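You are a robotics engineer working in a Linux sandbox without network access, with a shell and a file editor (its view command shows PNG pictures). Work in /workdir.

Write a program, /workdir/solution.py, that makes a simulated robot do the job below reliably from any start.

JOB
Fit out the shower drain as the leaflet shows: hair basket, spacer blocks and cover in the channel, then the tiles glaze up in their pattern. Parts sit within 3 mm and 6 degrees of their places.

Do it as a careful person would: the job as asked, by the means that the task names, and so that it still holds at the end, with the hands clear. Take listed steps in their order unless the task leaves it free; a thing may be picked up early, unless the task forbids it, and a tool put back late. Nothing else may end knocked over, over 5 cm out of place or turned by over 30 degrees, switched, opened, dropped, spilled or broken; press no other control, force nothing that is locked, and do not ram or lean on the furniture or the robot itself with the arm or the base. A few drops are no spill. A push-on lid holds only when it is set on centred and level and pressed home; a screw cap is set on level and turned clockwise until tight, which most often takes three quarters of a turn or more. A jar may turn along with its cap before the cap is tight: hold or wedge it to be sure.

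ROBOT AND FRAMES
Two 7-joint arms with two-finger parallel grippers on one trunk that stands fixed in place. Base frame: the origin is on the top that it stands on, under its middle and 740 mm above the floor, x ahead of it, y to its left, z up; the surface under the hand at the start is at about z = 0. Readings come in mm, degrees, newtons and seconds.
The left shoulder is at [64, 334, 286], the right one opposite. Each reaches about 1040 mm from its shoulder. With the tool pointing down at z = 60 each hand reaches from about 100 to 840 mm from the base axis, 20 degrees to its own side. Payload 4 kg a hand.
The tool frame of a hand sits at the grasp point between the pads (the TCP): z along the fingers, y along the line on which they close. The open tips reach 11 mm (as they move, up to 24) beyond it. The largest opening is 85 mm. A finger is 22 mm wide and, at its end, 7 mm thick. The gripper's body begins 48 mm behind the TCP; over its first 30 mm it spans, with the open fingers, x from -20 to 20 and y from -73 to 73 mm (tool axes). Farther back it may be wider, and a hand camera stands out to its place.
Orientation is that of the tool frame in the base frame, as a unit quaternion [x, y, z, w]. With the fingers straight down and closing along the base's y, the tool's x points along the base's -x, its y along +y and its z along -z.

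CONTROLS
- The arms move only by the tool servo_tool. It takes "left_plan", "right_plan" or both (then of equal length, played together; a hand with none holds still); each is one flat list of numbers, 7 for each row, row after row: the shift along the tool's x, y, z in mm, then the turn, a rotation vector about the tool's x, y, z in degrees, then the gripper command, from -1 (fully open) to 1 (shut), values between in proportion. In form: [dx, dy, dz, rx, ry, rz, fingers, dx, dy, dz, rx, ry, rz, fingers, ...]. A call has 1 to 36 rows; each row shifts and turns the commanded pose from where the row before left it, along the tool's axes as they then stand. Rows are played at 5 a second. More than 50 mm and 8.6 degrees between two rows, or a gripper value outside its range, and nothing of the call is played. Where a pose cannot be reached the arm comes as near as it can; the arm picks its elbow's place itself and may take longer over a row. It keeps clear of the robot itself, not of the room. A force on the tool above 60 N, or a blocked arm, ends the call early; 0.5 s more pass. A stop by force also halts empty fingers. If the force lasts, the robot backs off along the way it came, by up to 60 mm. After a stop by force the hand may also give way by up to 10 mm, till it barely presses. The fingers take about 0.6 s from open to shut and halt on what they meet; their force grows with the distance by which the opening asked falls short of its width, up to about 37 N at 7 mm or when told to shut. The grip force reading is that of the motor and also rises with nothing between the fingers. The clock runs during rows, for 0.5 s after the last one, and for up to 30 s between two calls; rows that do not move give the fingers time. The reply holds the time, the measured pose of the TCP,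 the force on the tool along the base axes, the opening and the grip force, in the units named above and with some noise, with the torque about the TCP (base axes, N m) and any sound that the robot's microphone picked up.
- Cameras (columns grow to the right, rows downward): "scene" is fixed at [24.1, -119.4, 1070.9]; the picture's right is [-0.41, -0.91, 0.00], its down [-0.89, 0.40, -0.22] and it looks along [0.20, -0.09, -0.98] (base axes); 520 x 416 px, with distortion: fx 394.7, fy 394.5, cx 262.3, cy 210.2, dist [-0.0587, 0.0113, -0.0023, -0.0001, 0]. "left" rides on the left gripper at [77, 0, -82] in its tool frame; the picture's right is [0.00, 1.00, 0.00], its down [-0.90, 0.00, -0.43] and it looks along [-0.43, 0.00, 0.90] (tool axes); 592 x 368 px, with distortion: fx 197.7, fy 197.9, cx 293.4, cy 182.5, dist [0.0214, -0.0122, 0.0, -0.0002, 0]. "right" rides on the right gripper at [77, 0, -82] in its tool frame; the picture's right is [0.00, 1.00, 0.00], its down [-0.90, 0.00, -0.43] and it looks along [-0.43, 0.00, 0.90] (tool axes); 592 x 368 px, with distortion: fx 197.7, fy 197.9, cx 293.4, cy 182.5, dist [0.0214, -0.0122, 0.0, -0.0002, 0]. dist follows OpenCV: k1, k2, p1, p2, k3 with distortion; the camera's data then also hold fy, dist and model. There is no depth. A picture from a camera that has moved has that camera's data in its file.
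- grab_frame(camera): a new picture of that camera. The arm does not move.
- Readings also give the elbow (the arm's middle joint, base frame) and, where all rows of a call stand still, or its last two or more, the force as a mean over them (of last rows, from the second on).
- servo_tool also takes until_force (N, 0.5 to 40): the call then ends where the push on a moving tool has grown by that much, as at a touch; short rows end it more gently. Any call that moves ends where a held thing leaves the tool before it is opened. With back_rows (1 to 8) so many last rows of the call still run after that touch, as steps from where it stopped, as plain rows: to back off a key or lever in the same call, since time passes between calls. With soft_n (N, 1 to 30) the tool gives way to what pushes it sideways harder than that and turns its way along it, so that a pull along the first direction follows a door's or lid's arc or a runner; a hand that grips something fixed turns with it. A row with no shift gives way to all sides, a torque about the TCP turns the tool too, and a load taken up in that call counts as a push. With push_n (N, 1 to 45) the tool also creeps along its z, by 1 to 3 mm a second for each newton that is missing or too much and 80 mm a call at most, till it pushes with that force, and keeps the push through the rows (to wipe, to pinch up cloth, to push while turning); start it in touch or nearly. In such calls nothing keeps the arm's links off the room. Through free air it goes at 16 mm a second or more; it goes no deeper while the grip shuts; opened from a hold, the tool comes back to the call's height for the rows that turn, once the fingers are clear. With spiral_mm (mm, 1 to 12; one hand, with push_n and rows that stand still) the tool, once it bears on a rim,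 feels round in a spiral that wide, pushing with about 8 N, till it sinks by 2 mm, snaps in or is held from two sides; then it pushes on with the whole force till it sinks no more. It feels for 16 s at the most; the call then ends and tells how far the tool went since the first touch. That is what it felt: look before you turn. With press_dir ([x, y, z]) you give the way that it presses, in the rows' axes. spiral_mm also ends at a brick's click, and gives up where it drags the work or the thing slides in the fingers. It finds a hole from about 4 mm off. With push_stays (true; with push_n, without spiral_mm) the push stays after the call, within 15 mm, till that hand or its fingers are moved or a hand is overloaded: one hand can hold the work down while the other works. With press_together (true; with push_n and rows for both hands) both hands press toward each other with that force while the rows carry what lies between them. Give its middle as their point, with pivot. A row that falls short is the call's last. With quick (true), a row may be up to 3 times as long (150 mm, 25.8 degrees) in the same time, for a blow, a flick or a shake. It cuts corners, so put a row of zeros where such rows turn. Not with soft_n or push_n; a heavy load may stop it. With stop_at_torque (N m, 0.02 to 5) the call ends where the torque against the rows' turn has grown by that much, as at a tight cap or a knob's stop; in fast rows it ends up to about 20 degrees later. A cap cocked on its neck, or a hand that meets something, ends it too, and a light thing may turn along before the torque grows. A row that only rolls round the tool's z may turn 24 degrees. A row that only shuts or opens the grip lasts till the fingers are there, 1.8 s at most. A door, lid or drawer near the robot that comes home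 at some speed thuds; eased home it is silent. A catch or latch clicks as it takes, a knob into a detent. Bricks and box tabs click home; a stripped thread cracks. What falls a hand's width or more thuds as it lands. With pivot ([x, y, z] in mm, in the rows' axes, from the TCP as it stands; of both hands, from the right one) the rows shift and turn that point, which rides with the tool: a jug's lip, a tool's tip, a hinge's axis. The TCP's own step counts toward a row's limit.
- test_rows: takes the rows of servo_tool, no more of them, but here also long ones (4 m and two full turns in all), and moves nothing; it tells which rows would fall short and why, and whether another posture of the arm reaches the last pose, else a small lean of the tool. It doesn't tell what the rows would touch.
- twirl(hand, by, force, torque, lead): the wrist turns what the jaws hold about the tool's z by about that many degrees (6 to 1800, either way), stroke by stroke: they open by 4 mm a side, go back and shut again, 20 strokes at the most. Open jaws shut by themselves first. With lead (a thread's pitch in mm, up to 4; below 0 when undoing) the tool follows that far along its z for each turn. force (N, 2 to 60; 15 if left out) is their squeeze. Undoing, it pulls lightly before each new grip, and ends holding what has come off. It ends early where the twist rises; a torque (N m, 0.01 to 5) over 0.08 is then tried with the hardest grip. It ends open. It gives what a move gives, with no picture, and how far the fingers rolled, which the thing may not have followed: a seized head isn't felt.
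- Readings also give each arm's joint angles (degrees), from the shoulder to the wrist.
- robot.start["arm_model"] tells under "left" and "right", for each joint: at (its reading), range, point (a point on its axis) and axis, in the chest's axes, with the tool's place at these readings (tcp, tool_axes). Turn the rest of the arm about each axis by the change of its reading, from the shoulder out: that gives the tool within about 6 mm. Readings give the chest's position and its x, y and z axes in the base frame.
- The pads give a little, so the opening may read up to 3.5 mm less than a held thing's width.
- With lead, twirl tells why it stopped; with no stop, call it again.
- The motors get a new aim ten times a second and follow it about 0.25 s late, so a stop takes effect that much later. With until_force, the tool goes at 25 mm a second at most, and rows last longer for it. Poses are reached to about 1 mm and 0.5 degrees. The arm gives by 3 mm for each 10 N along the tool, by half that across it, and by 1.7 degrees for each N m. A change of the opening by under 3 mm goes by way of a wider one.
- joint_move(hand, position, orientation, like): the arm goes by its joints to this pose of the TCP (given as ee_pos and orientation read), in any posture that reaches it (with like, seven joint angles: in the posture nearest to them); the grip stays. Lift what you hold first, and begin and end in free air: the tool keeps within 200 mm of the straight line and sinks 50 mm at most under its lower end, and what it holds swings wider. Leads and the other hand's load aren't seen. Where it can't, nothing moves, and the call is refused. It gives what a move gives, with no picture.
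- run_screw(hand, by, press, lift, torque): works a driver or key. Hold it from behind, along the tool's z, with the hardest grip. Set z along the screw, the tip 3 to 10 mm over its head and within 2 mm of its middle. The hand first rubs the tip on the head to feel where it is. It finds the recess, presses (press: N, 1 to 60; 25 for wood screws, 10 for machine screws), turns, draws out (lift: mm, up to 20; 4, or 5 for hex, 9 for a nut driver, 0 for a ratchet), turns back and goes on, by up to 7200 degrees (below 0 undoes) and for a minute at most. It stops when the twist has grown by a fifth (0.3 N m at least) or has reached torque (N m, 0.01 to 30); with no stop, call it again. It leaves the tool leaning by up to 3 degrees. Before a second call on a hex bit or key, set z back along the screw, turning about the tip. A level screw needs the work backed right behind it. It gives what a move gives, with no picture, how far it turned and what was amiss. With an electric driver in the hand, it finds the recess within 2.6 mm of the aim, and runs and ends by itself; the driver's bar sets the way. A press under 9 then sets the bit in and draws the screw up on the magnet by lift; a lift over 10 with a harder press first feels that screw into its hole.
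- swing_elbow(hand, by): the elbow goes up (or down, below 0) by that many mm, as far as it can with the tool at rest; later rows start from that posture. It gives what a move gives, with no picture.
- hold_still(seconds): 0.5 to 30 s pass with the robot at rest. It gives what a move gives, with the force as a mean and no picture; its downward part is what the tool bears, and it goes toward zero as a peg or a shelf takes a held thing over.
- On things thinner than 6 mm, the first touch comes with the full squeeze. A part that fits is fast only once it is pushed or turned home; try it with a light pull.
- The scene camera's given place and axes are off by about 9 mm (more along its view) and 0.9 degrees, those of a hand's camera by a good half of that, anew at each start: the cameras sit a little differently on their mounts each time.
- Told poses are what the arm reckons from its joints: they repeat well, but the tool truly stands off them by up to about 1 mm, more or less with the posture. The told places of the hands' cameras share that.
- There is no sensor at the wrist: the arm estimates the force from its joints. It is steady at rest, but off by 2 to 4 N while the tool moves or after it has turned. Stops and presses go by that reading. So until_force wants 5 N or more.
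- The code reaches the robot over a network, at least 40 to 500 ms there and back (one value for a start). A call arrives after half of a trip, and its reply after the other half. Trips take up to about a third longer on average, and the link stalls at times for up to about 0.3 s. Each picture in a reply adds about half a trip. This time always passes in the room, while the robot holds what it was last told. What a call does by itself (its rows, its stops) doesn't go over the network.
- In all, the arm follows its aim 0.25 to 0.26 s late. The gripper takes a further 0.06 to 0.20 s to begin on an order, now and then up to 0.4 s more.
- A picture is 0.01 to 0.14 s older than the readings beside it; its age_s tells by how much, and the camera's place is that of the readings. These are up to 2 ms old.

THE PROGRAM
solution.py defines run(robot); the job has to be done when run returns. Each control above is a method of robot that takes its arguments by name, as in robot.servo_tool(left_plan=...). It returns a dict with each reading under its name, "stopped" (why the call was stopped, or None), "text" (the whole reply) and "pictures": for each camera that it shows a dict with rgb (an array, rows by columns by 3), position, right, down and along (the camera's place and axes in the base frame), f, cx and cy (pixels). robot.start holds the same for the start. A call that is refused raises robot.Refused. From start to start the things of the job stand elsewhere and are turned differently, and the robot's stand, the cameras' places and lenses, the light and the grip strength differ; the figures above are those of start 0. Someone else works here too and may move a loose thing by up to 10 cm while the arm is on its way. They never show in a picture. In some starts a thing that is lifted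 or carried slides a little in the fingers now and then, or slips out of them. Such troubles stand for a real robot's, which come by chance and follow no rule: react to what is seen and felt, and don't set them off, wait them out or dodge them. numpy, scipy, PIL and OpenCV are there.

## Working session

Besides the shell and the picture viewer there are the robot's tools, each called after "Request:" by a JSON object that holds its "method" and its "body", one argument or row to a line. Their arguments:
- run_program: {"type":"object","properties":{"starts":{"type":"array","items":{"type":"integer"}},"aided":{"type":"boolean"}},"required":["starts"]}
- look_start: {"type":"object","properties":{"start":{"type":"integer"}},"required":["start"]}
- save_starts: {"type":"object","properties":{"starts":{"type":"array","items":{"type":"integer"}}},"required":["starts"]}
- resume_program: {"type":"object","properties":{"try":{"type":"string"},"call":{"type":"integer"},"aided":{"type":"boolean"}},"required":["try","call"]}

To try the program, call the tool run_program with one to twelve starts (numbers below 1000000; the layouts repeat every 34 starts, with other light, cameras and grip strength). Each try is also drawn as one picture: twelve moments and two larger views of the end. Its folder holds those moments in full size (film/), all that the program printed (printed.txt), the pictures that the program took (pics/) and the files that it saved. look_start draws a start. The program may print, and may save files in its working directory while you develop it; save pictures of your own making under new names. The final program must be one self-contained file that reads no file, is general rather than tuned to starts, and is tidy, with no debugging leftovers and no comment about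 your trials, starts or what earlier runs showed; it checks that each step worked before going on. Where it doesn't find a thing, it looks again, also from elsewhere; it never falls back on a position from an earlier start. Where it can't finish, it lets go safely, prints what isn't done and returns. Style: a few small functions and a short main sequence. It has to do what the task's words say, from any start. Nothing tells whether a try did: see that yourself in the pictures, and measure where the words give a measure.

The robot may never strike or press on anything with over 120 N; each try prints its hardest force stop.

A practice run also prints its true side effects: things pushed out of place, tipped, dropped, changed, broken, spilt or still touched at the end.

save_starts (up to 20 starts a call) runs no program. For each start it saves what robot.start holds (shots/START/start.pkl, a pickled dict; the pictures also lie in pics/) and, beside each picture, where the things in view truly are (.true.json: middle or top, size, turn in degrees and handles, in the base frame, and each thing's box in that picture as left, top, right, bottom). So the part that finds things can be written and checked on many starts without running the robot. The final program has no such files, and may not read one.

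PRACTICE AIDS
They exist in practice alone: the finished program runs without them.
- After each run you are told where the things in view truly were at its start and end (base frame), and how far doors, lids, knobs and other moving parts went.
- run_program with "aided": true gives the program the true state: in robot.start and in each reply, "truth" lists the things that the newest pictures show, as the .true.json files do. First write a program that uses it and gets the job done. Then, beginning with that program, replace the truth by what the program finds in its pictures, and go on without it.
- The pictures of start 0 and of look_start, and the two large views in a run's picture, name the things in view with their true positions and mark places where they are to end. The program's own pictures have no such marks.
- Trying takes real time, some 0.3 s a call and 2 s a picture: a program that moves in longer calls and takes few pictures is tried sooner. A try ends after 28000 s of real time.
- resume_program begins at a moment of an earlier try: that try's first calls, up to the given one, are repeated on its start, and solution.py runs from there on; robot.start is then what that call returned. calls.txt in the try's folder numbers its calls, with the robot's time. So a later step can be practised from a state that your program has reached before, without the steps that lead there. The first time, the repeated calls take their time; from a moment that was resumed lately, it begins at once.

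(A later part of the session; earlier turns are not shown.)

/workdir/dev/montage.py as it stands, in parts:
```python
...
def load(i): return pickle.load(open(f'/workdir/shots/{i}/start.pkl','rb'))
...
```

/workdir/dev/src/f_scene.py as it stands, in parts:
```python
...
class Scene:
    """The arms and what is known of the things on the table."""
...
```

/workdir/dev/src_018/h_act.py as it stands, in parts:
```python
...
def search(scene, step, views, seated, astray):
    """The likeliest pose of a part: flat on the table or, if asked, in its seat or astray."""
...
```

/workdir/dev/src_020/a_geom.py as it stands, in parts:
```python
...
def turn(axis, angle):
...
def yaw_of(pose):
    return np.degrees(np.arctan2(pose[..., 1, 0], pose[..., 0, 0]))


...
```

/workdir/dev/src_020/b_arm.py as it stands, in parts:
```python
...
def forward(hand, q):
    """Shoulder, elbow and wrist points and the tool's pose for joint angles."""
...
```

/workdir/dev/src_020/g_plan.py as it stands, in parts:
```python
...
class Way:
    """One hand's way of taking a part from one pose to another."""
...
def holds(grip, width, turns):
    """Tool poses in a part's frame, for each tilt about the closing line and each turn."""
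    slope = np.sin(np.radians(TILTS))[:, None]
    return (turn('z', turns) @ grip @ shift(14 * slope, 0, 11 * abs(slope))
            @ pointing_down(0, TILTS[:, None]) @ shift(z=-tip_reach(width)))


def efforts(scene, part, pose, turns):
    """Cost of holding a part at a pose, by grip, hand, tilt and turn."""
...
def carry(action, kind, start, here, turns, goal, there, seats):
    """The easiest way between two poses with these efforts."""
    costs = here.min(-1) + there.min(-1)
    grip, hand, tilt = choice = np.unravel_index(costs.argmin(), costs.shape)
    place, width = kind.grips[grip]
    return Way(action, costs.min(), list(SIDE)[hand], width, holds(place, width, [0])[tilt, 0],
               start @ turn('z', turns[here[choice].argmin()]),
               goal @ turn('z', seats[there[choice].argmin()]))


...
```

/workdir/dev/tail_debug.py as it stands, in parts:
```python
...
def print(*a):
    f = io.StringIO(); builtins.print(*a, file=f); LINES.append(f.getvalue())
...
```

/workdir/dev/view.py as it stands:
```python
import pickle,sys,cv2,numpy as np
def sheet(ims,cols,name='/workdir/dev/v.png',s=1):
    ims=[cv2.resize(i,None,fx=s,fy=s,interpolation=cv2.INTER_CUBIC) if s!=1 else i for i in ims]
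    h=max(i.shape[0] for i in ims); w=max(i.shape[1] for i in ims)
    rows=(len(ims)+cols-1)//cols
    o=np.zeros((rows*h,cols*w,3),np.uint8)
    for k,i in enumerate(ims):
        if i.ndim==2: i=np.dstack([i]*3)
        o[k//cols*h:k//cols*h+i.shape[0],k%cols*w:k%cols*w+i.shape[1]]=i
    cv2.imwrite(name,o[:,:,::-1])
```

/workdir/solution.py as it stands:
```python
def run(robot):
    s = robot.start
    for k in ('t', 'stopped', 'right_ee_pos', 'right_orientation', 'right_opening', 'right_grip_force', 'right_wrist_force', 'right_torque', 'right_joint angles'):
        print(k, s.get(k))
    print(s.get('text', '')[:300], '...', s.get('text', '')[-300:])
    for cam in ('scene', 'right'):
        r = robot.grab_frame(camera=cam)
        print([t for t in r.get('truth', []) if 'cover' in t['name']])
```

View /workdir/dev/v.png

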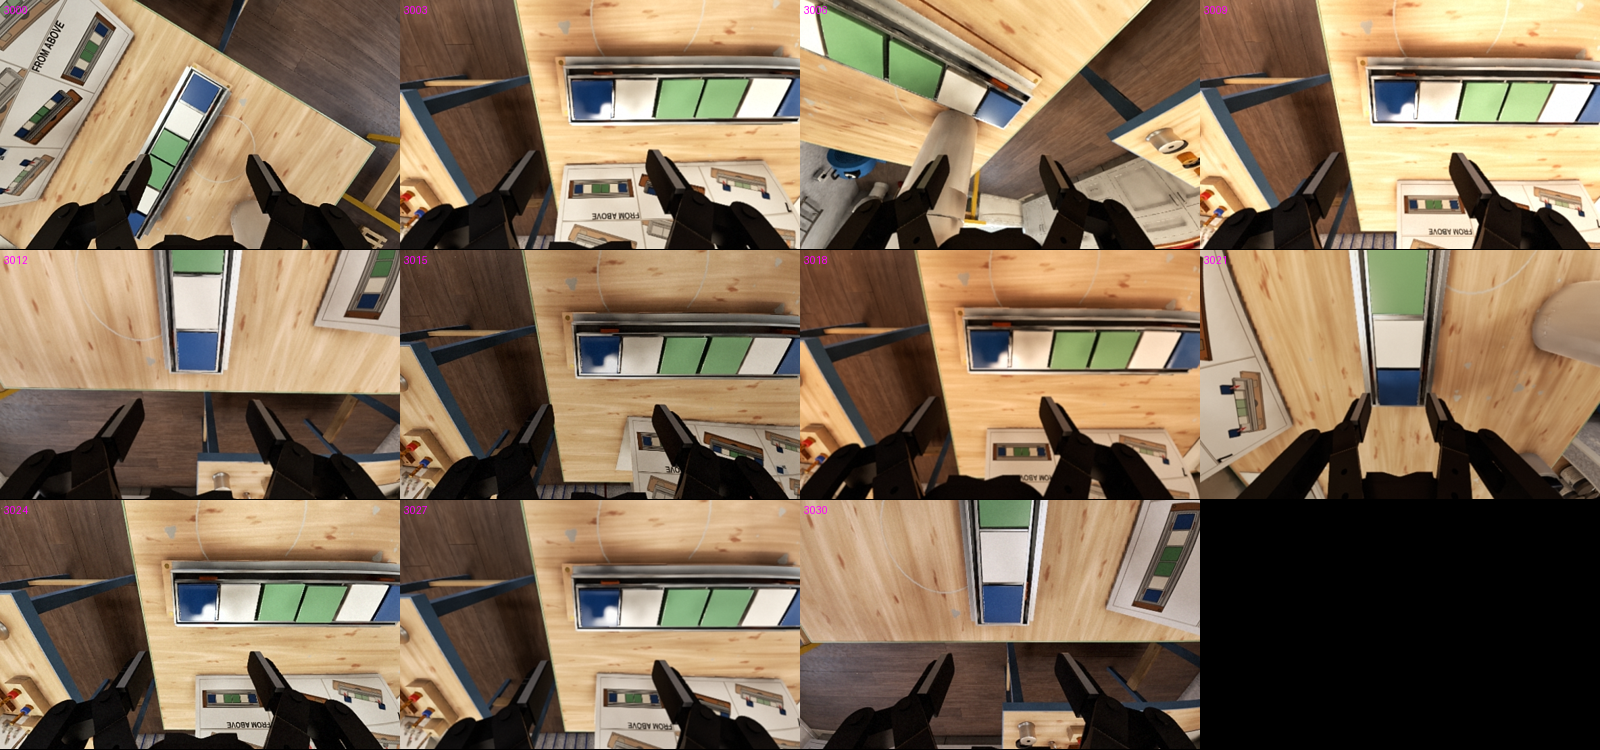

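Request:
{"method": "resume_program", "body": {
  "try": "021_start3033",
  "call": 213,
  "aided": true
}}

```text
start 3033: the program ran to its end; ended at 421 s after 2 calls; force stops 0; side effects: drain cover is still touched; picture: runs/023_start3033/film.png
truly, at the start (base frame, mm): hair basket middle [396.0, -141.0, 23.0], turned -113.0 degrees; spacer block middle [228.0, 25.0, 7.0], turned -91.0 degrees; spacer block middle [132.0, -208.0, 7.0], turned -3.0 degrees; drain cover middle [418.0, -355.0, 4.0], turned -95.0 degrees; blue mosaic tile middle [453.0, 41.0, 6.0], turned -58.0 degrees; white mosaic tile middle [180.0, -333.0, 6.0], turned 180.0 degrees; green mosaic tile middle [361.0, -59.0, 6.0], turned -75.0 degrees; green mosaic tile middle [257.0, -56.0, 6.0], turned -17.0 degrees; white mosaic tile middle [305.0, -136.0, 6.0], turned -103.0 degrees; blue mosaic tile middle [362.0, 19.0, 6.0], turned -85.0 degrees; drain leaflet middle [582.0, -289.0, 133.0], turned -90.0 degrees; chrome trim ring middle [425.0, 147.0, 17.0], turned -90.0 degrees; jet leaflet middle [594.0, 237.0, 133.0], turned -90.0 degrees; furred jet nozzle middle [340.0, 112.0, 18.0], turned -90.0 degrees; retainer nut middle [410.0, 237.0, 11.0], turned -90.0 degrees; white jet nozzle middle [260.0, 112.0, 18.0], turned -90.0 degrees
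truly, at the end (base frame, mm): hair basket middle [295.0, -383.0, 35.0], turned -143.0 degrees; spacer block middle [295.0, -494.0, 53.0], turned -90.0 degrees; spacer block middle [294.0, -274.0, 53.0], turned -90.0 degrees; drain cover middle [329.0, -251.0, 124.0], turned 162.0 degrees; blue mosaic tile middle [453.0, 41.0, 6.0], turned -58.0 degrees; white mosaic tile middle [180.0, -333.0, 6.0], turned 180.0 degrees; green mosaic tile middle [361.0, -59.0, 6.0], turned -75.0 degrees; green mosaic tile middle [257.0, -56.0, 6.0], turned -17.0 degrees; white mosaic tile middle [305.0, -136.0, 6.0], turned -103.0 degrees; blue mosaic tile middle [362.0, 19.0, 6.0], turned -85.0 degrees; drain leaflet middle [582.0, -289.0, 133.0], turned -90.0 degrees; furred jet nozzle middle [340.0, 112.0, 18.0], turned -90.0 degrees; white jet nozzle middle [260.0, 112.0, 18.0], turned -90.0 degrees; retainer nut middle [410.0, 237.0, 11.0], turned -90.0 degrees; seat ring middle [410.0, 307.0, 5.0], turned -90.0 degrees; red scrap tray middle [290.0, 389.0, 13.0], turned -90.0 degrees
t 420.5
stopped None
right_ee_pos [327.3, -252.4, 144.1]
right_orientation [0.987, -0.15, -0.034, -0.037]
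right_opening 53.2
right_grip_force 27.3
right_wrist_force [0.0, -1.5, -1.9]
right_torque [0.39, 0.02, -0.02]
right_joint angles [10.6, 12.6, 0.7, 128.5, -8.1, 41.6, -21.0]
t: 420.5
left_ee_pos: [340.0, 300.0, 400.1]
left_orientation: [-0.707, 0.708, -0.002, 0.0]
left_wrist_force: [-0.5, 1.1, -1.2]
left_torque: [-0.04, -0.11, -0.04]
left_opening: 30.0
left_grip_force: 0.0
left_joint angles: [8.7, -4.6, 2.8, 93.8, 0.0, 90.7, 84.1]
left_elbow: [28.2, 339.9, 705.1]
right_ ... orce: [0.0, -1.5, -1.9]
right_torque: [0.39, 0.02, -0.02]
right_opening: 53.2
right_grip_force: 27.3
right_joint angles: [10.6, 12.6, 0.7, 128.5, -8.1, 41.6, -21.0]
right_elbow: [151.0, -318.0, 696.1]
chest position: [-0.1, -0.0, 285.8]
chest axes: [[1.0, 0.0, 0.0], [0.0, 1.0, 0.0], [0.0, 0.0, 1.0]]
[{'name': 'drain cover', 'centre': [329.0, -252.0, 124.0], 'size': [298.0, 53.0, 8.0], 'yaw': 162.0, 'tilt': 7, 'foot_top_z': [103.0, 145.0]}]
[{'name': 'drain cover', 'centre': [329.0, -251.0, 124.0], 'size': [298.0, 53.0, 8.0], 'yaw': 162.0, 'tilt': 7, 'foot_top_z': [103.0, 145.0]}]
```

```bash
cd /workdir; cp dev/solution_021.py solution.py; cat dev/t41.py
```

```text
# kinematic dry run: planner + router on truth layouts; args: seed, layouts
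exec(open('/workdir/dev/t9.py').read().split("if __name__")[0])
seed=int(sys.argv[1]); LOGS=[]
def _swing(self,q): 
    T=forward(self.hand,q)[3]; self.shared[self.hand+'_joint angles']=q; self.shared[self.hand+'_ee_pos']=T[:3,3]; self.shared[self.hand+'_orientation']=Rotation.from_matrix(T[:3,:3]).as_quat(); self.aim=T; return True
Arm.swing=_swing
Arm.slide=lambda self,goal,pace=0,**k: _swing(self,inverse(self.hand,goal)[0])
def _f(self,o): self.asked=o; self.shared[self.hand+'_opening']=o
Arm.fingers=_f
class V_: camera=shift(400,0,900)
Scene.look=lambda self,arm: V_
holding=lambda *a: True
recognise=lambda *a,**k: True
fit=lambda kind,pose,*a,**k: pose
def lower(arm,pose,entry): arm.slide(pose); return 0
def find_again(scene,step):
    p=step.part
    if p.pose[2,3]>80: p.pose=flat(*p.pose[:2,3],0,yaw_of(p.pose))
    if LOGS and 'TURN' in LOGS[-1]: p.kind=step.kind
_route=route
def route(hand,a,b,*r):
    t=time.time(); w=_route(hand,a,b,*r); t=time.time()-t
    if w is None: pickle.dump((hand,a,b,r[0],[(x.pose,x.half,x.radius) for x in r[1]]),open('/tmp/noroute%d.pkl'%st,'wb'))
    if w is None: LOGS.append('NOROUTE(%s %s>%s %.0fs)'%(hand[0],forward(hand,a)[3][:3,3].round(),forward(hand,b)[3][:3,3].round(),t))
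    elif len(w)>3 or t>3: LOGS.append('[%d %.0fs]'%(len(w),t))
    return w
_adv=advance
def advance(sc,step,c):
    p=step.part; tilt=np.degrees(np.arcsin(-c.hold[2,0]))
    LOGS.append((p.colour if step.kind is TILE else p.kind.name)[0].upper()+':'+(f'{c.hand[0]}{tilt:.0f}' if c.width else f'DRAG[{c.hand[0]}{np.degrees(np.arccos(min(1,-c.hold[2,2]))):.0f} {c.cost:.0f}]')+('x' if c.width==58 else '')+('' if c.final else 'TURN%.0f'%c.cost if c.action=='turn over' else '>')); _adv(sc,step,c)
_lr=look_round
def look_round(sc,centre,sides,*a):
    v=_lr(sc,centre,sides,*a)
    if 0<len(v)<sides: LOGS.append('FEW%d(%s %s)'%(len(v),a[-1][0][0],np.round(centre)))
    return v
for st in (map(int,sys.argv[2:]) if sys.argv[2:] else range(34)):
    sc=truth_scene(st); LOGS.clear(); t=time.time(); rng=np.random.default_rng(seed*100+st)
    for h in SIDE: _swing(sc.arms[h],inverse(h,PARK[h])[0])
    steps=leaflet_steps(sc)
    for step in steps:
        p=step.part
        for _ in range(20 if seed else 0):
            a=rng.uniform(0,7); r=rng.uniform(30,100); P=shift(r*np.cos(a),r*np.sin(a))@p.pose@turn('z',rng.uniform(-40,40))
            if room_for(sc,p,P).min()>8 and P[0,3]>-60 and P[1,3]>sc.things[0].pose[1,3]-200: p.pose=P; break
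        if seed>=100 and p.kind is TILE: p.kind=TILE_GLAZE_DOWN
        if seed>=100 and p.kind is SPACER: p.kind=SPACER_ON_SIDE; p.pose=p.pose@turn('z',90)
        try: fit_in(sc,step)
        except Trouble as e: LOGS.append('FAIL(%s %s)'%(e,p.pose[:2,3].round())); p.pose=step.target
    print(st,sc.things[0].pose[:2,3],' '.join(LOGS),'%.0fs'%(time.time()-t),flush=True)
```

```bash
cd /workdir
grep -h -E ' (green|white|blue) tile True|cover True|^channel|SEAT cover' runs/017_start1075/dbg.txt | tail -12 | cut -c1-220; cat dev/t9.py | head -40
```

```text
1225.0  v96,97,98,99 r white tile True (296.2 -308.0 64.0 | 90.1) d [ 0.21 -0.63  0.21] [0.95 0.92 0.74 0.94  nan] TRUE [296.0, -308.0, 70.0] 180.0 tilt 0
1225.0  v96,97,98,99 r white tile True (296.2 -455.3 64.0 | 90.0) d [ 0.06 -0.63 -0.03] [0.96 0.71 0.93 0.95  nan] TRUE [296.0, -456.0, 70.0] -90.0 tilt 0
1225.0  v96,97,98,99 r blue tile True (295.0 -259.6 64.0 | -89.7) d [ 0.23 -0.72 -0.48] [0.87 0.85 0.86 0.8   nan] TRUE [295.0, -260.0, 70.0] 180.0 tilt 0
1225.0  v96,97,98,99 r blue tile True (296.0 -505.5 64.0 | 89.9) d [-0.58  0.02 -0.19] [0.83 0.83 0.93 0.83  nan] TRUE [296.0, -505.0, 70.0] 180.0 tilt 0
1225.0 SEAT cover True [-1.    0.73  0.  ] yaw 0.1 tip 0.0
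1225.0 SEAT green tile True [0.03 0.18 0.  ] yaw -0.2 tip 0.0
1225.0 SEAT green tile True [0.21 0.4  0.  ] yaw -0.6 tip 0.0
1225.0 SEAT white tile True [ 0.45 -1.06  0.  ] yaw -0.0 tip 0.0
1225.0 SEAT white tile True [ 0.1  -0.62  0.  ] yaw -0.2 tip 0.0
1225.0 SEAT blue tile True [-0.15  0.04  0.  ] yaw 0.1 tip 0.0
1225.0 SEAT blue tile True [-1.1  -0.26  0.  ] yaw -0.3 tip 0.0
channel (294.6 -382.9 0.0 | -89.9) views 100 t 1236.2
exec(open('/workdir/dev/load.py').read())
class R: pass
def truth_scene(st):
    r=R(); r.start=pickle.load(open(f'/workdir/shots/{st}/start.pkl','rb')); sc=Scene(r); tr=truth_of(st)
    jet={22:(594,237),29:(594,237)}.get(st) or [t for t in tr if t['name']=='jet leaflet'][0]['centre']
    sc.things.append(Thing(CHANNEL,flat(jet[0]-299,jet[1]-620,0,90)))
    sc.things.append(Thing(LEAFLET,flat(jet[0]-100,jet[1])))
    for t in tr:
        P=flat(*t['centre'][:2],0,t['yaw']); n=t['name']
        if n=='drain leaflet': sc.things.append(Thing(LEAFLET,P@turn('z',90)@shift(-100)))
        if n=='drain cover': sc.things.append(Thing(COVER,P))
        if n=='hair basket': sc.things.append(Thing(BASKET,P))
        if n=='spacer block': sc.things.append(Thing(SPACER,P@turn('z',90),'orange'))
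        if 'tile' in n: sc.things.append(Thing(TILE,P,n.split()[0]))
    places = [thing.pose[:2, 3] for thing in sc.things if thing.kind is not LEAFLET]
    between = np.round([(a + b) / 2 for a in places for b in places], -1)
    sc.spots = between[np.unique(between // 45, axis=0, return_index=True)[1]]
    sc.ceiling=LOW_THINGS
    return sc
if __name__=='__main__':
  for st in (map(int,sys.argv[1:]) if sys.argv[1:] else range(34)):
    sc=truth_scene(st); C=sc.things[0].pose; t=time.time()
    jobs=[(sc.every(BASKET)[0],C@shift(z=12))]+[(p,C@flat(s*PIN_X,0,46,90)) for p,s in zip(sc.every(SPACER,'orange'),(1,-1))]+[(sc.every(COVER)[0],C@shift(z=60))]
    for k,c in enumerate(PATTERN): jobs+=[(p,C@shift(s*(k+.5)*49,0,63)) for p,s in zip(sc.every(TILE,c),(1,-1))]
    out=f'{st:2d} {C[:2,3]} '
    for p,T in jobs:
        out+=' '+(p.colour if p.kind is TILE else p.kind.name)[0].upper()+':'
        for i in range(3):
            try: c=plan(sc,p,T,0)
            except Trouble: out+='FAIL'; break
            tilt=np.degrees(np.arcsin(-c.hold[2,0])); out+=(f'{c.hand[0]}{tilt:.0f}' if c.width else f'DRAG[{c.hand[0]}{np.degrees(np.arccos(-c.hold[2,2])):.0f} {np.int32(c.goal[:2,3]-p.pose[:2,3])} {c.cost:.0f}]')+('x' if c.width==58 else '')+('' if c.final else '>'); p.pose=c.goal
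            if c.final: break
        p.pose=T
    print(out,'%.1fs'%(time.time()-t))
```

```bash
cd /workdir; cat > dev/t53.py <<'E'
# absolute end errors from aided runs' last truth
import pickle,glob,re,numpy as np,sys
np.set_printoptions(precision=2,suppress=True,linewidth=200)
rows=[];sp=[];bk=[];cv=[];ch=[]
for d in sorted(sum([glob.glob(f'/workdir/runs/{r}_start*') for r in sys.argv[1:]],[])):
    txt=open(d+'/dbg.txt').read(); m=re.search(r'^channel \((\S+) (\S+)',txt,re.M)
    if not m: continue
    c=np.array(m.groups(),float); C=np.round((c-(295,-383))/50)*50+(295,-383); ch.append(c-C)
    L=pickle.load(open(d+'/full.pkl','rb')); last={}
    seen=set()
    for e in L:
        for t in e['truth'] or []:
            p=np.array(t['centre'])
            if t['name']=='spacer block' and p[2]==53 and abs(abs(p[1]-C[1])-110)<3: last['s%d'%(p[1]>C[1])]=p[:2]-C-(0,110*np.sign(p[1]-C[1]))
            if t['name']=='hair basket' and p[2]==35: last['b']=p[:2]-C
            if t['name']=='drain cover' and p[2]==64: last['c']=p[:2]-C; last.setdefault('c0',p[:2]-C)
            if 'mosaic' in t['name'] and p[2]==70:
                k=np.floor((p[1]-C[1])/49); last['t%d'%k]=p[:2]-C-(0,49*(k+.5))
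    T=np.array([v for k,v in last.items() if k[0]=='t'])
    sp+=[v for k,v in last.items() if k[0]=='s']; bk+=[last['b']] if 'b' in last else []
    if len(T)==6:
        cv.append(last['c']); rows.append(T)
        print(d[-14:],'chan meas',c-C,'cover',last['c0'],last['c'],'tiles mean',T.mean(0),'max %.1f'%np.linalg.norm(T,axis=1).max(),'rel %.1f'%np.linalg.norm(T-last['c'],axis=1).max())
for n,a in (('chan',ch),('spacer',sp),('basket',bk),('cover',cv),('tiles',np.concatenate(rows))): a=np.array(a); print(n,len(a),a.mean(0),a.std(0),a.min(0),a.max(0))
E
python3 dev/t53.py 016 017 019
```

```text
s/016_start102 chan meas [ 0.2 -0.3] cover [0. 0.] [1. 0.] tiles mean [0.5 1. ] max 1.8 rel 2.5
s/016_start175 chan meas [0.  0.1] cover [0. 1.] [0. 1.] tiles mean [0.17 0.67] max 1.8 rel 1.5
s/016_start316 chan meas [-0.3 -0.1] cover [ 0. -1.] [ 1. -1.] tiles mean [ 0.5  -1.17] max 1.8 rel 1.1
s/016_start403 chan meas [-0.2 -0.2] cover [1. 0.] [1. 0.] tiles mean [ 1.33 -0.67] max 2.1 rel 1.5
s/016_start433 chan meas [ 0.2 -0.6] cover [0. 0.] [0. 0.] tiles mean [0.5  0.17] max 1.1 rel 1.1
s/016_start480 chan meas [-0.1 -0.3] cover [-1.  0.] [-1.  0.] tiles mean [-0.5  0.5] max 1.8 rel 1.5
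ns/016_start50 chan meas [-0.4  0.3] cover [0. 0.] [0. 0.] tiles mean [-0.17  0.5 ] max 1.1 rel 1.1
s/016_start530 chan meas [ 0.8 -0.5] cover [1. 0.] [1. 0.] tiles mean [ 1.17 -0.17] max 2.1 rel 1.1
s/016_start570 chan meas [-0.4 -0.4] cover [0. 0.] [ 0. -1.] tiles mean [ 1. -1.] max 2.5 rel 2.1
s/016_start611 chan meas [ 0.3 -0.2] cover [0. 0.] [1. 0.] tiles mean [0.83 0.  ] max 1.1 rel 1.1
s/016_start633 chan meas [ 0.1 -0.1] cover [1. 0.] [ 0. -1.] tiles mean [ 0. -1.] max 1.5 rel 1.1
s/016_start659 chan meas [-0.2  0.2] cover [0. 0.] [0. 0.] tiles mean [ 0.67 -0.17] max 1.1 rel 1.1
/017_start1001 chan meas [0.2 0. ] cover [ 0. -1.] [ 0. -1.] tiles mean [ 0.83 -1.  ] max 1.8 rel 1.1
/017_start1038 chan meas [-0.3  0.2] cover [1. 0.] [0. 0.] tiles mean [ 0.17 -0.33] max 1.5 rel 1.5
/017_start1075 chan meas [-0.4  0.1] cover [0. 1.] [0. 1.] tiles mean [0.5  0.67] max 1.8 rel 1.1
/017_start1112 chan meas [ 0.1 -0.2] cover [1. 0.] [0. 0.] tiles mean [ 0.33 -0.17] max 1.1 rel 1.1
/017_start1149 chan meas [ 0.1 -0.1] cover [ 1. -1.] [ 1. -1.] tiles mean [ 1.   -0.83] max 1.8 rel 0.5
/017_start1186 chan meas [0.1 0.1] cover [0. 0.] [ 0. -1.] tiles mean [ 0.   -0.67] max 1.5 rel 0.5
/017_start1223 chan meas [0.5 0.2] cover [1. 0.] [1. 0.] tiles mean [ 1.   -0.33] max 2.1 rel 1.1
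s/017_start175 chan meas [ 0.3 -0.2] cover [0. 0.] [0. 0.] tiles mean [ 0.  -0.5] max 1.5 rel 1.5
s/017_start316 chan meas [-0.3 -0.1] cover [0. 1.] [0. 0.] tiles mean [0.   0.33] max 1.1 rel 1.1
ns/017_start50 chan meas [-0.6  0.1] cover [0. 0.] [0. 0.] tiles mean [ 0.17 -0.17] max 1.5 rel 1.5
s/017_start530 chan meas [ 0.7 -0.5] cover [0. 0.] [0. 0.] tiles mean [0.5 0. ] max 2.1 rel 2.1
/019_start2001 chan meas [0.1 0.1] cover [0. 0.] [0. 0.] tiles mean [ 0.67 -0.5 ] max 1.8 rel 1.8
/019_start2004 chan meas [-0.7 -0.1] cover [0. 0.] [ 0. -1.] tiles mean [ 0.17 -0.67] max 1.5 rel 1.1
/019_start2013 chan meas [-0.4 -0.1] cover [0. 0.] [ 1. -1.] tiles mean [ 1.17 -0.33] max 3.0 rel 2.1
/019_start2018 chan meas [-0.2 -0.1] cover [ 0. -1.] [ 1. -1.] tiles mean [ 1.17 -0.67] max 2.5 rel 1.1
chan 32 [ 0.1  -0.12] [0.98 0.24] [-0.7 -0.6] [5.2 0.3]
spacer 58 [ 0.29 -0.26] [0.7  0.54] [-1. -1.] [1. 1.]
basket 31 [ 0.65 -0.35] [0.48 0.48] [ 0. -1.] [1. 0.]
cover 27 [ 0.3  -0.26] [0.53 0.58] [-1. -1.] [1. 1.]
tiles 162 [ 0.51 -0.24] [0.76 0.76] [-1.  -1.5] [3.  1.5]
```

```bash
cd /workdir; sed -i "s/('tiles',np.concatenate(rows))/('tiles',np.concatenate(rows or [np.zeros((1,2))]))/; s/a=np.array(a);/a=np.array(a if len(a) else [[0,0]]);/" dev/t53.py; python3 dev/t53.py 020; python3 dev/t53.py 018 | tail -5; diff dev/src_017/ee_calib.py dev/src/ee_calib.py; grep -h '^channel' runs/020_start*/dbg.txt
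```

```text
chan 12 [0.09 0.13] [0.23 0.49] [-0.3 -0.4] [0.4 1.6]
spacer 14 [ 0.14 -0.29] [0.64 0.59] [-1. -1.] [1. 1.]
basket 12 [ 0.58 -0.67] [0.49 0.47] [ 0. -1.] [1. 0.]
cover 1 [0. 0.] [0. 0.] [0 0] [0 0]
tiles 1 [0. 0.] [0. 0.] [0. 0.] [0. 0.]
chan 10 [-0.11  0.05] [0.42 0.48] [-0.9 -0.4] [0.6 1.3]
spacer 6 [ 0.67 -0.67] [0.47 0.47] [ 0. -1.] [1. 0.]
basket 3 [ 0.33 -0.33] [0.47 0.47] [ 0. -1.] [1. 0.]
cover 1 [0. 0.] [0. 0.] [0 0] [0 0]
tiles 1 [0. 0.] [0. 0.] [0. 0.] [0. 0.]
13,18c13,18
<     offsets = []
<     for view in map(copy, views):
<         view.open = view.framed
<         pose = fit(FINGERS, view.tool, [view], (6, 6, 6, 0, 0, 0), rounds=18)
<         offsets.append((inv(view.tool) @ pose)[:3, 3])
<     return np.median(offsets, 0)
---
>     view = copy(views[0])
>     view.open, view.rgb = view.framed, np.max([each.rgb for each in views], 0)
>     starts = shift(*np.outer(view.camera[:3, 2], (-14, -7, 0, 7, 14))) @ view.tool
>     poses = [fit(FINGERS, start, [view], (6, 6, 6, 0, 0, 0), rounds=18) for start in starts]
>     best = max(poses, key=lambda pose: match(FINGERS, pose, [view], ()))
>     return (inv(view.tool) @ best)[:3, 3]
23,24c23
<     x, y = view.tool[:2, 3]
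<     frame, size = ground((x - 350, x + 350, y - 350, y + 350), 0, 1.0)
---
>     frame, size = ground(area_round(view.tool, 350), 0, 1.0)
channel (195.1 -182.8 0.0 | -89.9) views 54 t  733.5
channel (295.2 -382.9 0.0 | -90.0) views 182 t 2649.3
channel (294.9 -383.3 0.0 | -90.1) views 50 t  633.6
channel (295.2 -381.4 0.0 | -89.9) views 55 t  719.5
channel (294.7 -483.4 0.0 | -90.0) views 54 t  629.5
channel (194.8 -182.7 0.0 | -90.0) views 55 t  686.5
channel (295.4 -383.0 0.0 | -90.0) views 49 t  532.4
channel (295.3 -383.1 0.0 | -90.0) views 67 t  893.4
channel (194.9 -233.2 0.0 | -90.0) views 165 t 2967.0
channel (295.3 -383.0 0.0 | -90.0) views 51 t  745.8
channel (295.4 -382.9 0.0 | -89.9) views 71 t 1004.8
channel (244.9 -282.8 0.0 | -90.1) views 181 t 2646.0
```

```bash
cd /workdir; cat dev/load.py | head -20; cat > dev/t54.py <<'E'
# dry run with carry statistics: path length, swings and turn of each carried part
src=open('/workdir/dev/t41.py').read()
head,tail=src.split("for st in (map")
exec(head)
_move=Scene.move; STAT=[]
def move(self,arm,goal,load=None):
    if not load: return _move(self,arm,goal)
    way=[arm.joints]; sw=Arm.swing
    def rec(a,q): way.append(q); return sw(a,q)
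    Arm.swing=rec
    try: ok=_move(self,arm,goal,load)
    finally: Arm.swing=sw
    if len(way)>1:
        T=forward(arm.hand,np.concatenate([np.linspace(a,b,20) for a,b in zip(way,way[1:])]))[3]
        L=np.linalg.norm(np.diff(T[:,:3,3],axis=0),axis=1).sum(); Y=np.abs(np.diff(np.unwrap(np.radians(yaw_of(T))))).sum()*57.3
        STAT.append((load.kind.name,L,Y,T[:,2,3].max(),len(way)-1))
        if load.kind is COVER: LOGS.append('<%.0fmm %.0fdeg>'%(L,Y))
    return ok
Scene.move=move
exec("for st in (map"+tail)
for n in ('hair basket','spacer block','cover','tile'):
    a=np.array([s[1:] for s in STAT if s[0]==n]); print(n,len(a),'mean',a.mean(0).round(1),'max',a.max(0).round())
E
cp -r dev/src dev/src_021; (timeout 560 python3 dev/t54.py 0 > /tmp/before.txt 2>&1); cut -c1-150 /tmp/before.txt
```

```text
import pickle,sys,glob,json,time
sys.path.insert(0,'/workdir/dev')
from view import sheet
exec(''.join(open(f).read() for f in sorted(glob.glob('/workdir/dev/src/*.py'))))
def truth_of(i):
    th={}
    for c in ('scene','left','right'):
        for t in json.load(open(f'/workdir/shots/{i%34}/pics/000_{c}.true.json'))['things']: th[(t['name'],tuple(t['centre']))]=t
    return list(th.values())
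def load_survey(path):
    log=pickle.load(open(path,'rb')); shared=dict(log[0][2]); arms={h:Arm(None,h,shared) for h in SIDE}; V=[]
    for h,pic,sh,tr in log:
        shared.update(sh)
        V.append(View(arms[h],pic,POST+arm_solids(h,arms[h].joints)[:2]+arm_solids(other(h),arms[other(h)].joints)))
    return arms,V
def draw(view,items,crop=None,mask=True,screens=()):
    im=view.rgb.copy()
    if mask: im[view.open==0]=im[view.open==0]//2+np.uint8([60,0,60])
    for kind,pose in items:
        e,_=visible(kind,pose,view,screens)
0 [ 295. -483.] H:l-31 S:l0x> S:r10 S:DRAG[l24 10]> S:r-17 C:r0 <135mm 5deg> G:r0 G:r17 W:r0 W:r0 B:l-10 B:r0 12s
1 [ 295. -383.] H:r10 S:l0 S:r24 C:r10 <125mm 3deg> G:l-10 G:r0 W:l0 W:r0 B:l0 B:r0 4s
2 [ 295. -383.] H:r10 S:l-10x> S:l0 S:r17 C:r10 <646mm 176deg> G:l-10 G:r10 W:l0 W:r0 B:l0 B:r0 8s
3 [ 195. -183.] H:l0 S:DRAG[l16 8]> S:l10 S:l0 C:l0 <144mm 1deg> G:DRAG[r32 9]> G:l0 G:l0 W:r0 W:r-24 B:r0 B:l0 15s
4 [ 295. -483.] H:r10 S:r10 S:l17x> S:r0 C:r0 <121mm 6deg> G:r10 G:r17 W:l17 W:r0 B:l-10 B:r0 7s
5 [ 195. -183.] H:r10 S:l0 S:DRAG[l16 7]> S:l0 C:l0 <123mm 2deg> G:l10 G:r-17 W:r0 W:l0 B:l0 B:l0 11s
6 [ 245. -283.] H:l0 S:l0 S:r10 C:l0 <135mm 3deg> G:l0 G:l0 W:l0 W:l-10 B:l0 B:l-10 2s
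7 [ 295. -383.] H:r10 S:l0 S:r24 C:r10 <604mm 175deg> G:l-10 G:r0 W:l10 W:r0 B:l0 B:r0 3s
8 [ 295. -383.] H:l-10 S:l0 S:r17 C:r10 <643mm 178deg> G:l-10 G:r0 W:l-10 W:r0 B:l0 B:r0 2s
9 [ 295. -383.] H:r10 S:l10 S:r17 C:DRAG[r0 9]> C:r10 <117mm 2deg> G:l-10 G:r0 W:l-24 W:r10 B:l0 B:r17 7s
10 [ 195. -383.] H:l-10 S:r31x> S:l0 S:r10 C:l-31 <147mm 15deg> G:l0 G:l-10 W:l0 W:l-17 B:l0 B:r10 7s
11 [ 295. -383.] H:r10 S:l0 S:r17 C:DRAG[r8 10]> C:l-10 <113mm 1deg> G:l-10 G:r0 W:l0 W:l-24 B:l0 B:r-10 7s
12 [ 295. -483.] H:r10 S:r10 S:r0 C:r10 <127mm 14deg> G:r0 G:r24 W:r0 W:r0 B:l-10 B:r0 3s
13 [ 295. -483.] H:r17 S:r24 S:r0 C:r0 <144mm 0deg> G:r0 G:r24 W:l17 W:r0 B:l-10 B:r0 5s
14 [ 195. -233.] H:l0 S:l0 S:l0 C:DRAG[l8 8]> C:l0 <138mm 0deg> G:l0 G:l0 W:r10 W:l-10 B:l0 B:l0 6s
15 [ 245. -333.] H:l0 S:l0 S:r24 C:l-10 <124mm 6deg> G:l0 G:l10 W:l10 W:l-10 B:l0 B:r-10 6s
16 [ 295. -383.] H:r10 S:l0 S:DRAG[l8 15]> S:l0x> S:r0 C:r10 <112mm 2deg> G:r24 G:l-17 W:l0 W:r0 B:l0 B:r0 7s
17 [ 295. -383.] H:l10 S:l0 S:r24 C:DRAG[r0 10]> C:r10 <123mm 6deg> G:l-10 G:r10 W:l0 W:r-10 B:l0 B:r0 10s
18 [ 295. -383.] H:r10 S:l0 S:DRAG[l16 12]> S:l-24> S:r0 C:r10 <627mm 174deg> G:l-10 G:l-17 W:l0 W:l10> W:r0 B:l0 B:r0 11s
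19 [ 295. -383.] H:r10 S:l10x> S:l0 S:r0 C:r10 <685mm 167deg> G:l-10 G:r0 W:l0 W:r10 B:l0 B:r0 4s
20 [ 245. -433.] H:r10 S:l0 S:l17> S:r0 C:r10 <121mm 4deg> G:l-10 G:r10 W:DRAG[l24 8]> W:l-10 W:r10 B:l0 B:r10 9s
21 [ 295. -383.] H:l-10 S:l0 S:r38> S:r0 C:r10 <121mm 3deg> G:l-10 G:r0 W:l0 W:r0 B:r17 B:r0 7s
22 [ 295. -383.] H:l-10 S:l0 S:l10> S:r0 C:r10 <105mm 1deg> G:l-10 G:r0 W:l0 W:r0 B:l0 B:r0 4s
23 [ 295. -383.] H:l-10 S:l0 S:r10 C:r10 <681mm 178deg> G:l-10 G:r10 W:l0 W:l-24 B:l0 B:r0 2s
24 [ 245. -283.] H:l0 S:l0 S:r10 C:l-10 <114mm 5deg> G:l0 G:l0 W:l0 W:l-10 B:l0 B:l-10 2s
25 [ 295. -383.] H:l-10 S:l0 S:l-10> S:r0 C:r10 <120mm 5deg> G:l-10 G:DRAG[l24 10]> G:l-17 W:l0 W:r0 B:l0 B:r0 9s
26 [ 295. -483.] H:r0 S:l0x> S:r10 S:l-10> S:r0 C:r0 <120mm 12deg> G:r0 G:r10 W:l17 W:r0 B:l-10 B:r0 7s
27 [ 295. -483.] H:r0 S:r10 S:r24 C:r10 <112mm 7deg> G:r0 G:r0 W:l17 W:r0 B:l-10 B:r10 3s
28 [ 295. -483.] H:r10 S:r10 S:r10x> S:r10 C:r0 <149mm 3deg> G:r0 G:r0 W:l17 W:r0 B:l-10 B:l0> B:r0 8s
29 [ 295. -383.] H:l-10 S:l0 S:DRAG[l24 12]> S:l-17> S:r0 C:r10 <156mm 3deg> G:l-10 G:r0 W:l0 W:r10 B:l17 B:r0 8s
30 [ 245. -283.] H:l0 S:l0 S:r10 C:l0 <123mm 1deg> G:l-24 G:l0 W:l0 W:l-10 B:l0 B:l-10 2s
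31 [ 295. -383.] H:l10 S:l0 S:r0 C:r10 <150mm 5deg> G:l-10 G:r10 W:l0 W:r0 B:l0 B:DRAG[l16 9]> B:r0 5s
32 [ 295. -383.] H:r10 S:l0 S:l0> S:r0 C:r10 <129mm 2deg> G:l-10 G:DRAG[l16 9]> G:l-17 W:l0 W:r10 B:l0 B:r0 7s
33 [ 295. -383.] H:r10 S:l0 S:r10 C:r10 <645mm 177deg> G:l-10 G:r0 W:l0 W:l17> W:r0 B:l0 B:r0 7s
hair basket 34 mean [416.   55.1 168.    1.7] max [654. 181. 201.   3.]
spacer block 84 mean [344.2  67.3 133.4   1.5] max [653. 218. 170.   4.]
cover 34 mean [234.8  39.5 134.2   1.4] max [685. 178. 170.   3.]
tile 207 mean [360.7  87.9 132.5   1.4] max [741. 260. 171.   3.]
```

```bash
cd /workdir; python3 - <<'E'
def sub(f,a,b):
    s=open(f).read(); assert s.count(a)==1,(f,a,s.count(a)); open(f,'w').write(s.replace(a,b))
f='dev/src/g_plan.py'
sub(f,'''    """The easiest way between two poses with these efforts."""
    costs = here.min(-1) + there.min(-1)
    grip, hand, tilt = choice = np.unravel_index(costs.argmin(), costs.shape)
    place, width = kind.grips[grip]
    return Way(action, costs.min(), list(SIDE)[hand], width, holds(place, width, [0])[tilt, 0],
               start @ turn('z', turns[here[choice].argmin()]),
               goal @ turn('z', seats[there[choice].argmin()]))
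''','''    """The easiest way between two poses with these efforts; a long part is best not swung round."""
    swing = np.radians(yaw_of(inv(start) @ goal) + seats - turns[:, None])
    costs = here[..., None] + there[..., None, :] + (1 - np.cos(swing)) * kind.radius / 150
    grip, hand, tilt, taken, put = np.unravel_index(costs.argmin(), costs.shape)
    place, width = kind.grips[grip]
    return Way(action, costs.min(), list(SIDE)[hand], width, holds(place, width, [0])[tilt, 0],
               start @ turn('z', turns[taken]), goal @ turn('z', seats[put]))
''')
E
(timeout 560 python3 dev/t54.py 0 > /tmp/after.txt 2>&1); diff <(sed 's/ [0-9]*s$//' /tmp/before.txt) <(sed 's/ [0-9]*s$//' /tmp/after.txt) | grep '^>' | cut -c1-150
```

```text
> 0 [ 295. -483.] H:l-31 S:l-10> S:r10 S:DRAG[l24 10]> S:r-17 C:r0 <135mm 5deg> G:r0 G:r17 W:r0 W:r0 B:l-10 B:r0
> 1 [ 295. -383.] H:r10 S:l0 S:r24 C:r10 <125mm 3deg> G:l-10 G:r0 W:l-10 W:r0 B:l0 B:r0
> 2 [ 295. -383.] H:r10 S:l-10x> S:l0 S:r17 C:r10 <124mm 4deg> G:l-10 G:l-17 W:l0 W:r0 B:l0 B:r0
> 5 [ 195. -183.] H:r10 S:l0 S:DRAG[l16 8]> S:l0 C:l0 <123mm 2deg> G:l10 G:r-17 W:r0 W:l0 B:l0 B:l0
> 7 [ 295. -383.] H:r10 S:l0 S:r24 C:r10 <127mm 5deg> G:l-10 G:r0 W:l10 W:r0 B:l0 B:r0
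> 8 [ 295. -383.] H:l-10 S:l0 S:r17 C:r10 <111mm 2deg> G:l-10 G:r0 W:l-10 W:r0 B:l0 B:r0
> 10 [ 195. -383.] H:l-10 S:r31x> S:l0 S:r10 C:l-31 <147mm 15deg> G:l0 G:l-10 W:l0 W:l-17 B:l0 B:r-10
> 13 [ 295. -483.] H:r17 S:r24 S:r0 C:r0 <144mm 0deg> G:r0 G:l-31 W:l17 W:r0 B:l-10 B:r0
> 17 [ 295. -383.] H:l-10 S:l0 S:r24 C:DRAG[r0 10]> C:r10 <123mm 6deg> G:l-10 G:l-17 W:l0 W:r-10 B:l0 B:r0
> 18 [ 295. -383.] H:r10 S:l0 S:DRAG[l16 12]> S:l-24> S:r0 C:r10 <108mm 6deg> G:l-10 G:l-17 W:l0 W:l10> W:r0 B:l0 B:r0
> 19 [ 295. -383.] H:l-10 S:l10x> S:l0 S:r0 C:r10 <133mm 13deg> G:l-10 G:r0 W:l0 W:r10 B:l0 B:r0
> 20 [ 245. -433.] H:r10 S:l-10 S:l17> S:r0 C:r10 <121mm 4deg> G:l-10 G:r10 W:DRAG[l24 8]> W:l-10 W:r10 B:l0 B:r10
> 23 [ 295. -383.] H:l-10 S:l0 S:r10 C:r10 <122mm 2deg> G:l-10 G:r0 W:l-10 W:l-24 B:l0 B:r0
> 25 [ 295. -383.] H:l-10 S:l0 S:l0> S:r0 C:r10 <120mm 5deg> G:l-10 G:DRAG[l24 10]> G:l-17 W:l0 W:r0 B:l0 B:r0
> 26 [ 295. -483.] H:r0 S:l-10x> S:r10 S:l-10> S:r0 C:r0 <120mm 12deg> G:r0 G:r10 W:l17 W:r0 B:l-10 B:r0
> 28 [ 295. -483.] H:r10 S:r10 S:r10x> S:r10 C:r0 <149mm 3deg> G:r0 G:r0 W:l17 W:r0 B:l-10 B:l-10> B:r0
> 31 [ 295. -383.] H:r10 S:l0 S:r0 C:r10 <150mm 5deg> G:l-10 G:r10 W:l0 W:r0 B:l0 B:DRAG[l16 9]> B:r0
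> 32 [ 295. -383.] H:r10 S:l0 S:l0> S:r0 C:r10 <129mm 2deg> G:l-10 G:DRAG[l16 9]> G:l-17 W:l0 W:r0 B:l0 B:r0
> 33 [ 295. -383.] H:r10 S:l0 S:r10 C:r10 <107mm 3deg> G:l-10 G:r0 W:l0 W:l17> W:r0 B:l0 B:r0
> hair basket 34 mean [425.1  35.8 168.4   1.7] max [654.  82. 201.   3.]
> spacer block 84 mean [348.1  48.7 133.1   1.5] max [653. 353. 170.   4.]
> cover 34 mean [126.    4.5 125.1   1. ] max [156.  15. 127.   1.]
> tile 207 mean [360.2  43.7 132.7   1.4] max [741. 211. 171.   3.]
```

```bash
cd /workdir; python3 - <<'E'
def sub(f,a,b):
    s=open(f).read(); assert s.count(a)==1,(f,a,s.count(a)); open(f,'w').write(s.replace(a,b))
f='dev/src/g_plan.py'
sub(f,'''    swing = np.radians(yaw_of(inv(start) @ goal) + seats - turns[:, None])
    costs = here[..., None] + there[..., None, :] + (1 - np.cos(swing)) * kind.radius / 150
''','''    swing = 1 - np.cos(np.radians(yaw_of(inv(start) @ goal) + seats - turns[:, None]))
    costs = here[..., None] + there[..., None, :] + swing * (kind.radius / 150) ** 2
''')
E
(timeout 560 python3 dev/t54.py 0 > /tmp/after.txt 2>&1); diff <(sed 's/ [0-9]*s$//' /tmp/before.txt) <(sed 's/ [0-9]*s$//' /tmp/after.txt) | grep '^>' | cut -c1-150; dev/build.sh dev/tail_debug.py
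```

```text
> 2 [ 295. -383.] H:r10 S:l-10x> S:l0 S:r17 C:r10 <124mm 4deg> G:l-10 G:r10 W:l0 W:r0 B:l0 B:r0
> 5 [ 195. -183.] H:r10 S:l0 S:DRAG[l16 8]> S:l0 C:l0 <123mm 2deg> G:l10 G:r-17 W:r0 W:l0 B:l0 B:l0
> 7 [ 295. -383.] H:r10 S:l0 S:r24 C:r10 <127mm 5deg> G:l-10 G:r0 W:l10 W:r0 B:l0 B:r0
> 8 [ 295. -383.] H:l-10 S:l0 S:r17 C:r10 <111mm 2deg> G:l-10 G:r0 W:l-10 W:r0 B:l0 B:r0
> 18 [ 295. -383.] H:r10 S:l0 S:DRAG[l16 12]> S:l-24> S:r0 C:r10 <108mm 6deg> G:l-10 G:l-17 W:l0 W:l10> W:r0 B:l0 B:r0
> 19 [ 295. -383.] H:r10 S:l10x> S:l0 S:r0 C:r10 <133mm 13deg> G:l-10 G:r0 W:l0 W:r10 B:l0 B:r0
> 20 [ 245. -433.] H:r10 S:l-10 S:l17> S:r0 C:r10 <121mm 4deg> G:l-10 G:r10 W:DRAG[l24 8]> W:l-10 W:r10 B:l0 B:r10
> 23 [ 295. -383.] H:l-10 S:l0 S:r10 C:r10 <122mm 2deg> G:l-10 G:r10 W:l0 W:l-24 B:l0 B:r0
> 31 [ 295. -383.] H:r10 S:l0 S:r0 C:r10 <150mm 5deg> G:l-10 G:r10 W:l0 W:r0 B:l0 B:DRAG[l16 9]> B:r0
> 33 [ 295. -383.] H:r10 S:l0 S:r10 C:r10 <107mm 3deg> G:l-10 G:r0 W:l0 W:l17> W:r0 B:l0 B:r0
> hair basket 34 mean [417.2  50.7 167.8   1.7] max [654. 181. 201.   3.]
> spacer block 84 mean [344.1  61.9 133.4   1.5] max [653. 218. 170.   4.]
> cover 34 mean [126.    4.5 125.1   1. ] max [156.  15. 127.   1.]
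> tile 207 mean [360.8  82.  132.6   1.4] max [741. 260. 171.   3.]
1624 solution.py
```

```bash
cd /workdir; wc -l solution.py; grep -n 'swing \* (kind.radius' solution.py; ls runs | tail -3
```

```text
1624 solution.py
1013:    costs = here[..., None] + there[..., None, :] + swing * (kind.radius / 150) ** 2
021_start3033
022_start3033
023_start3033
```

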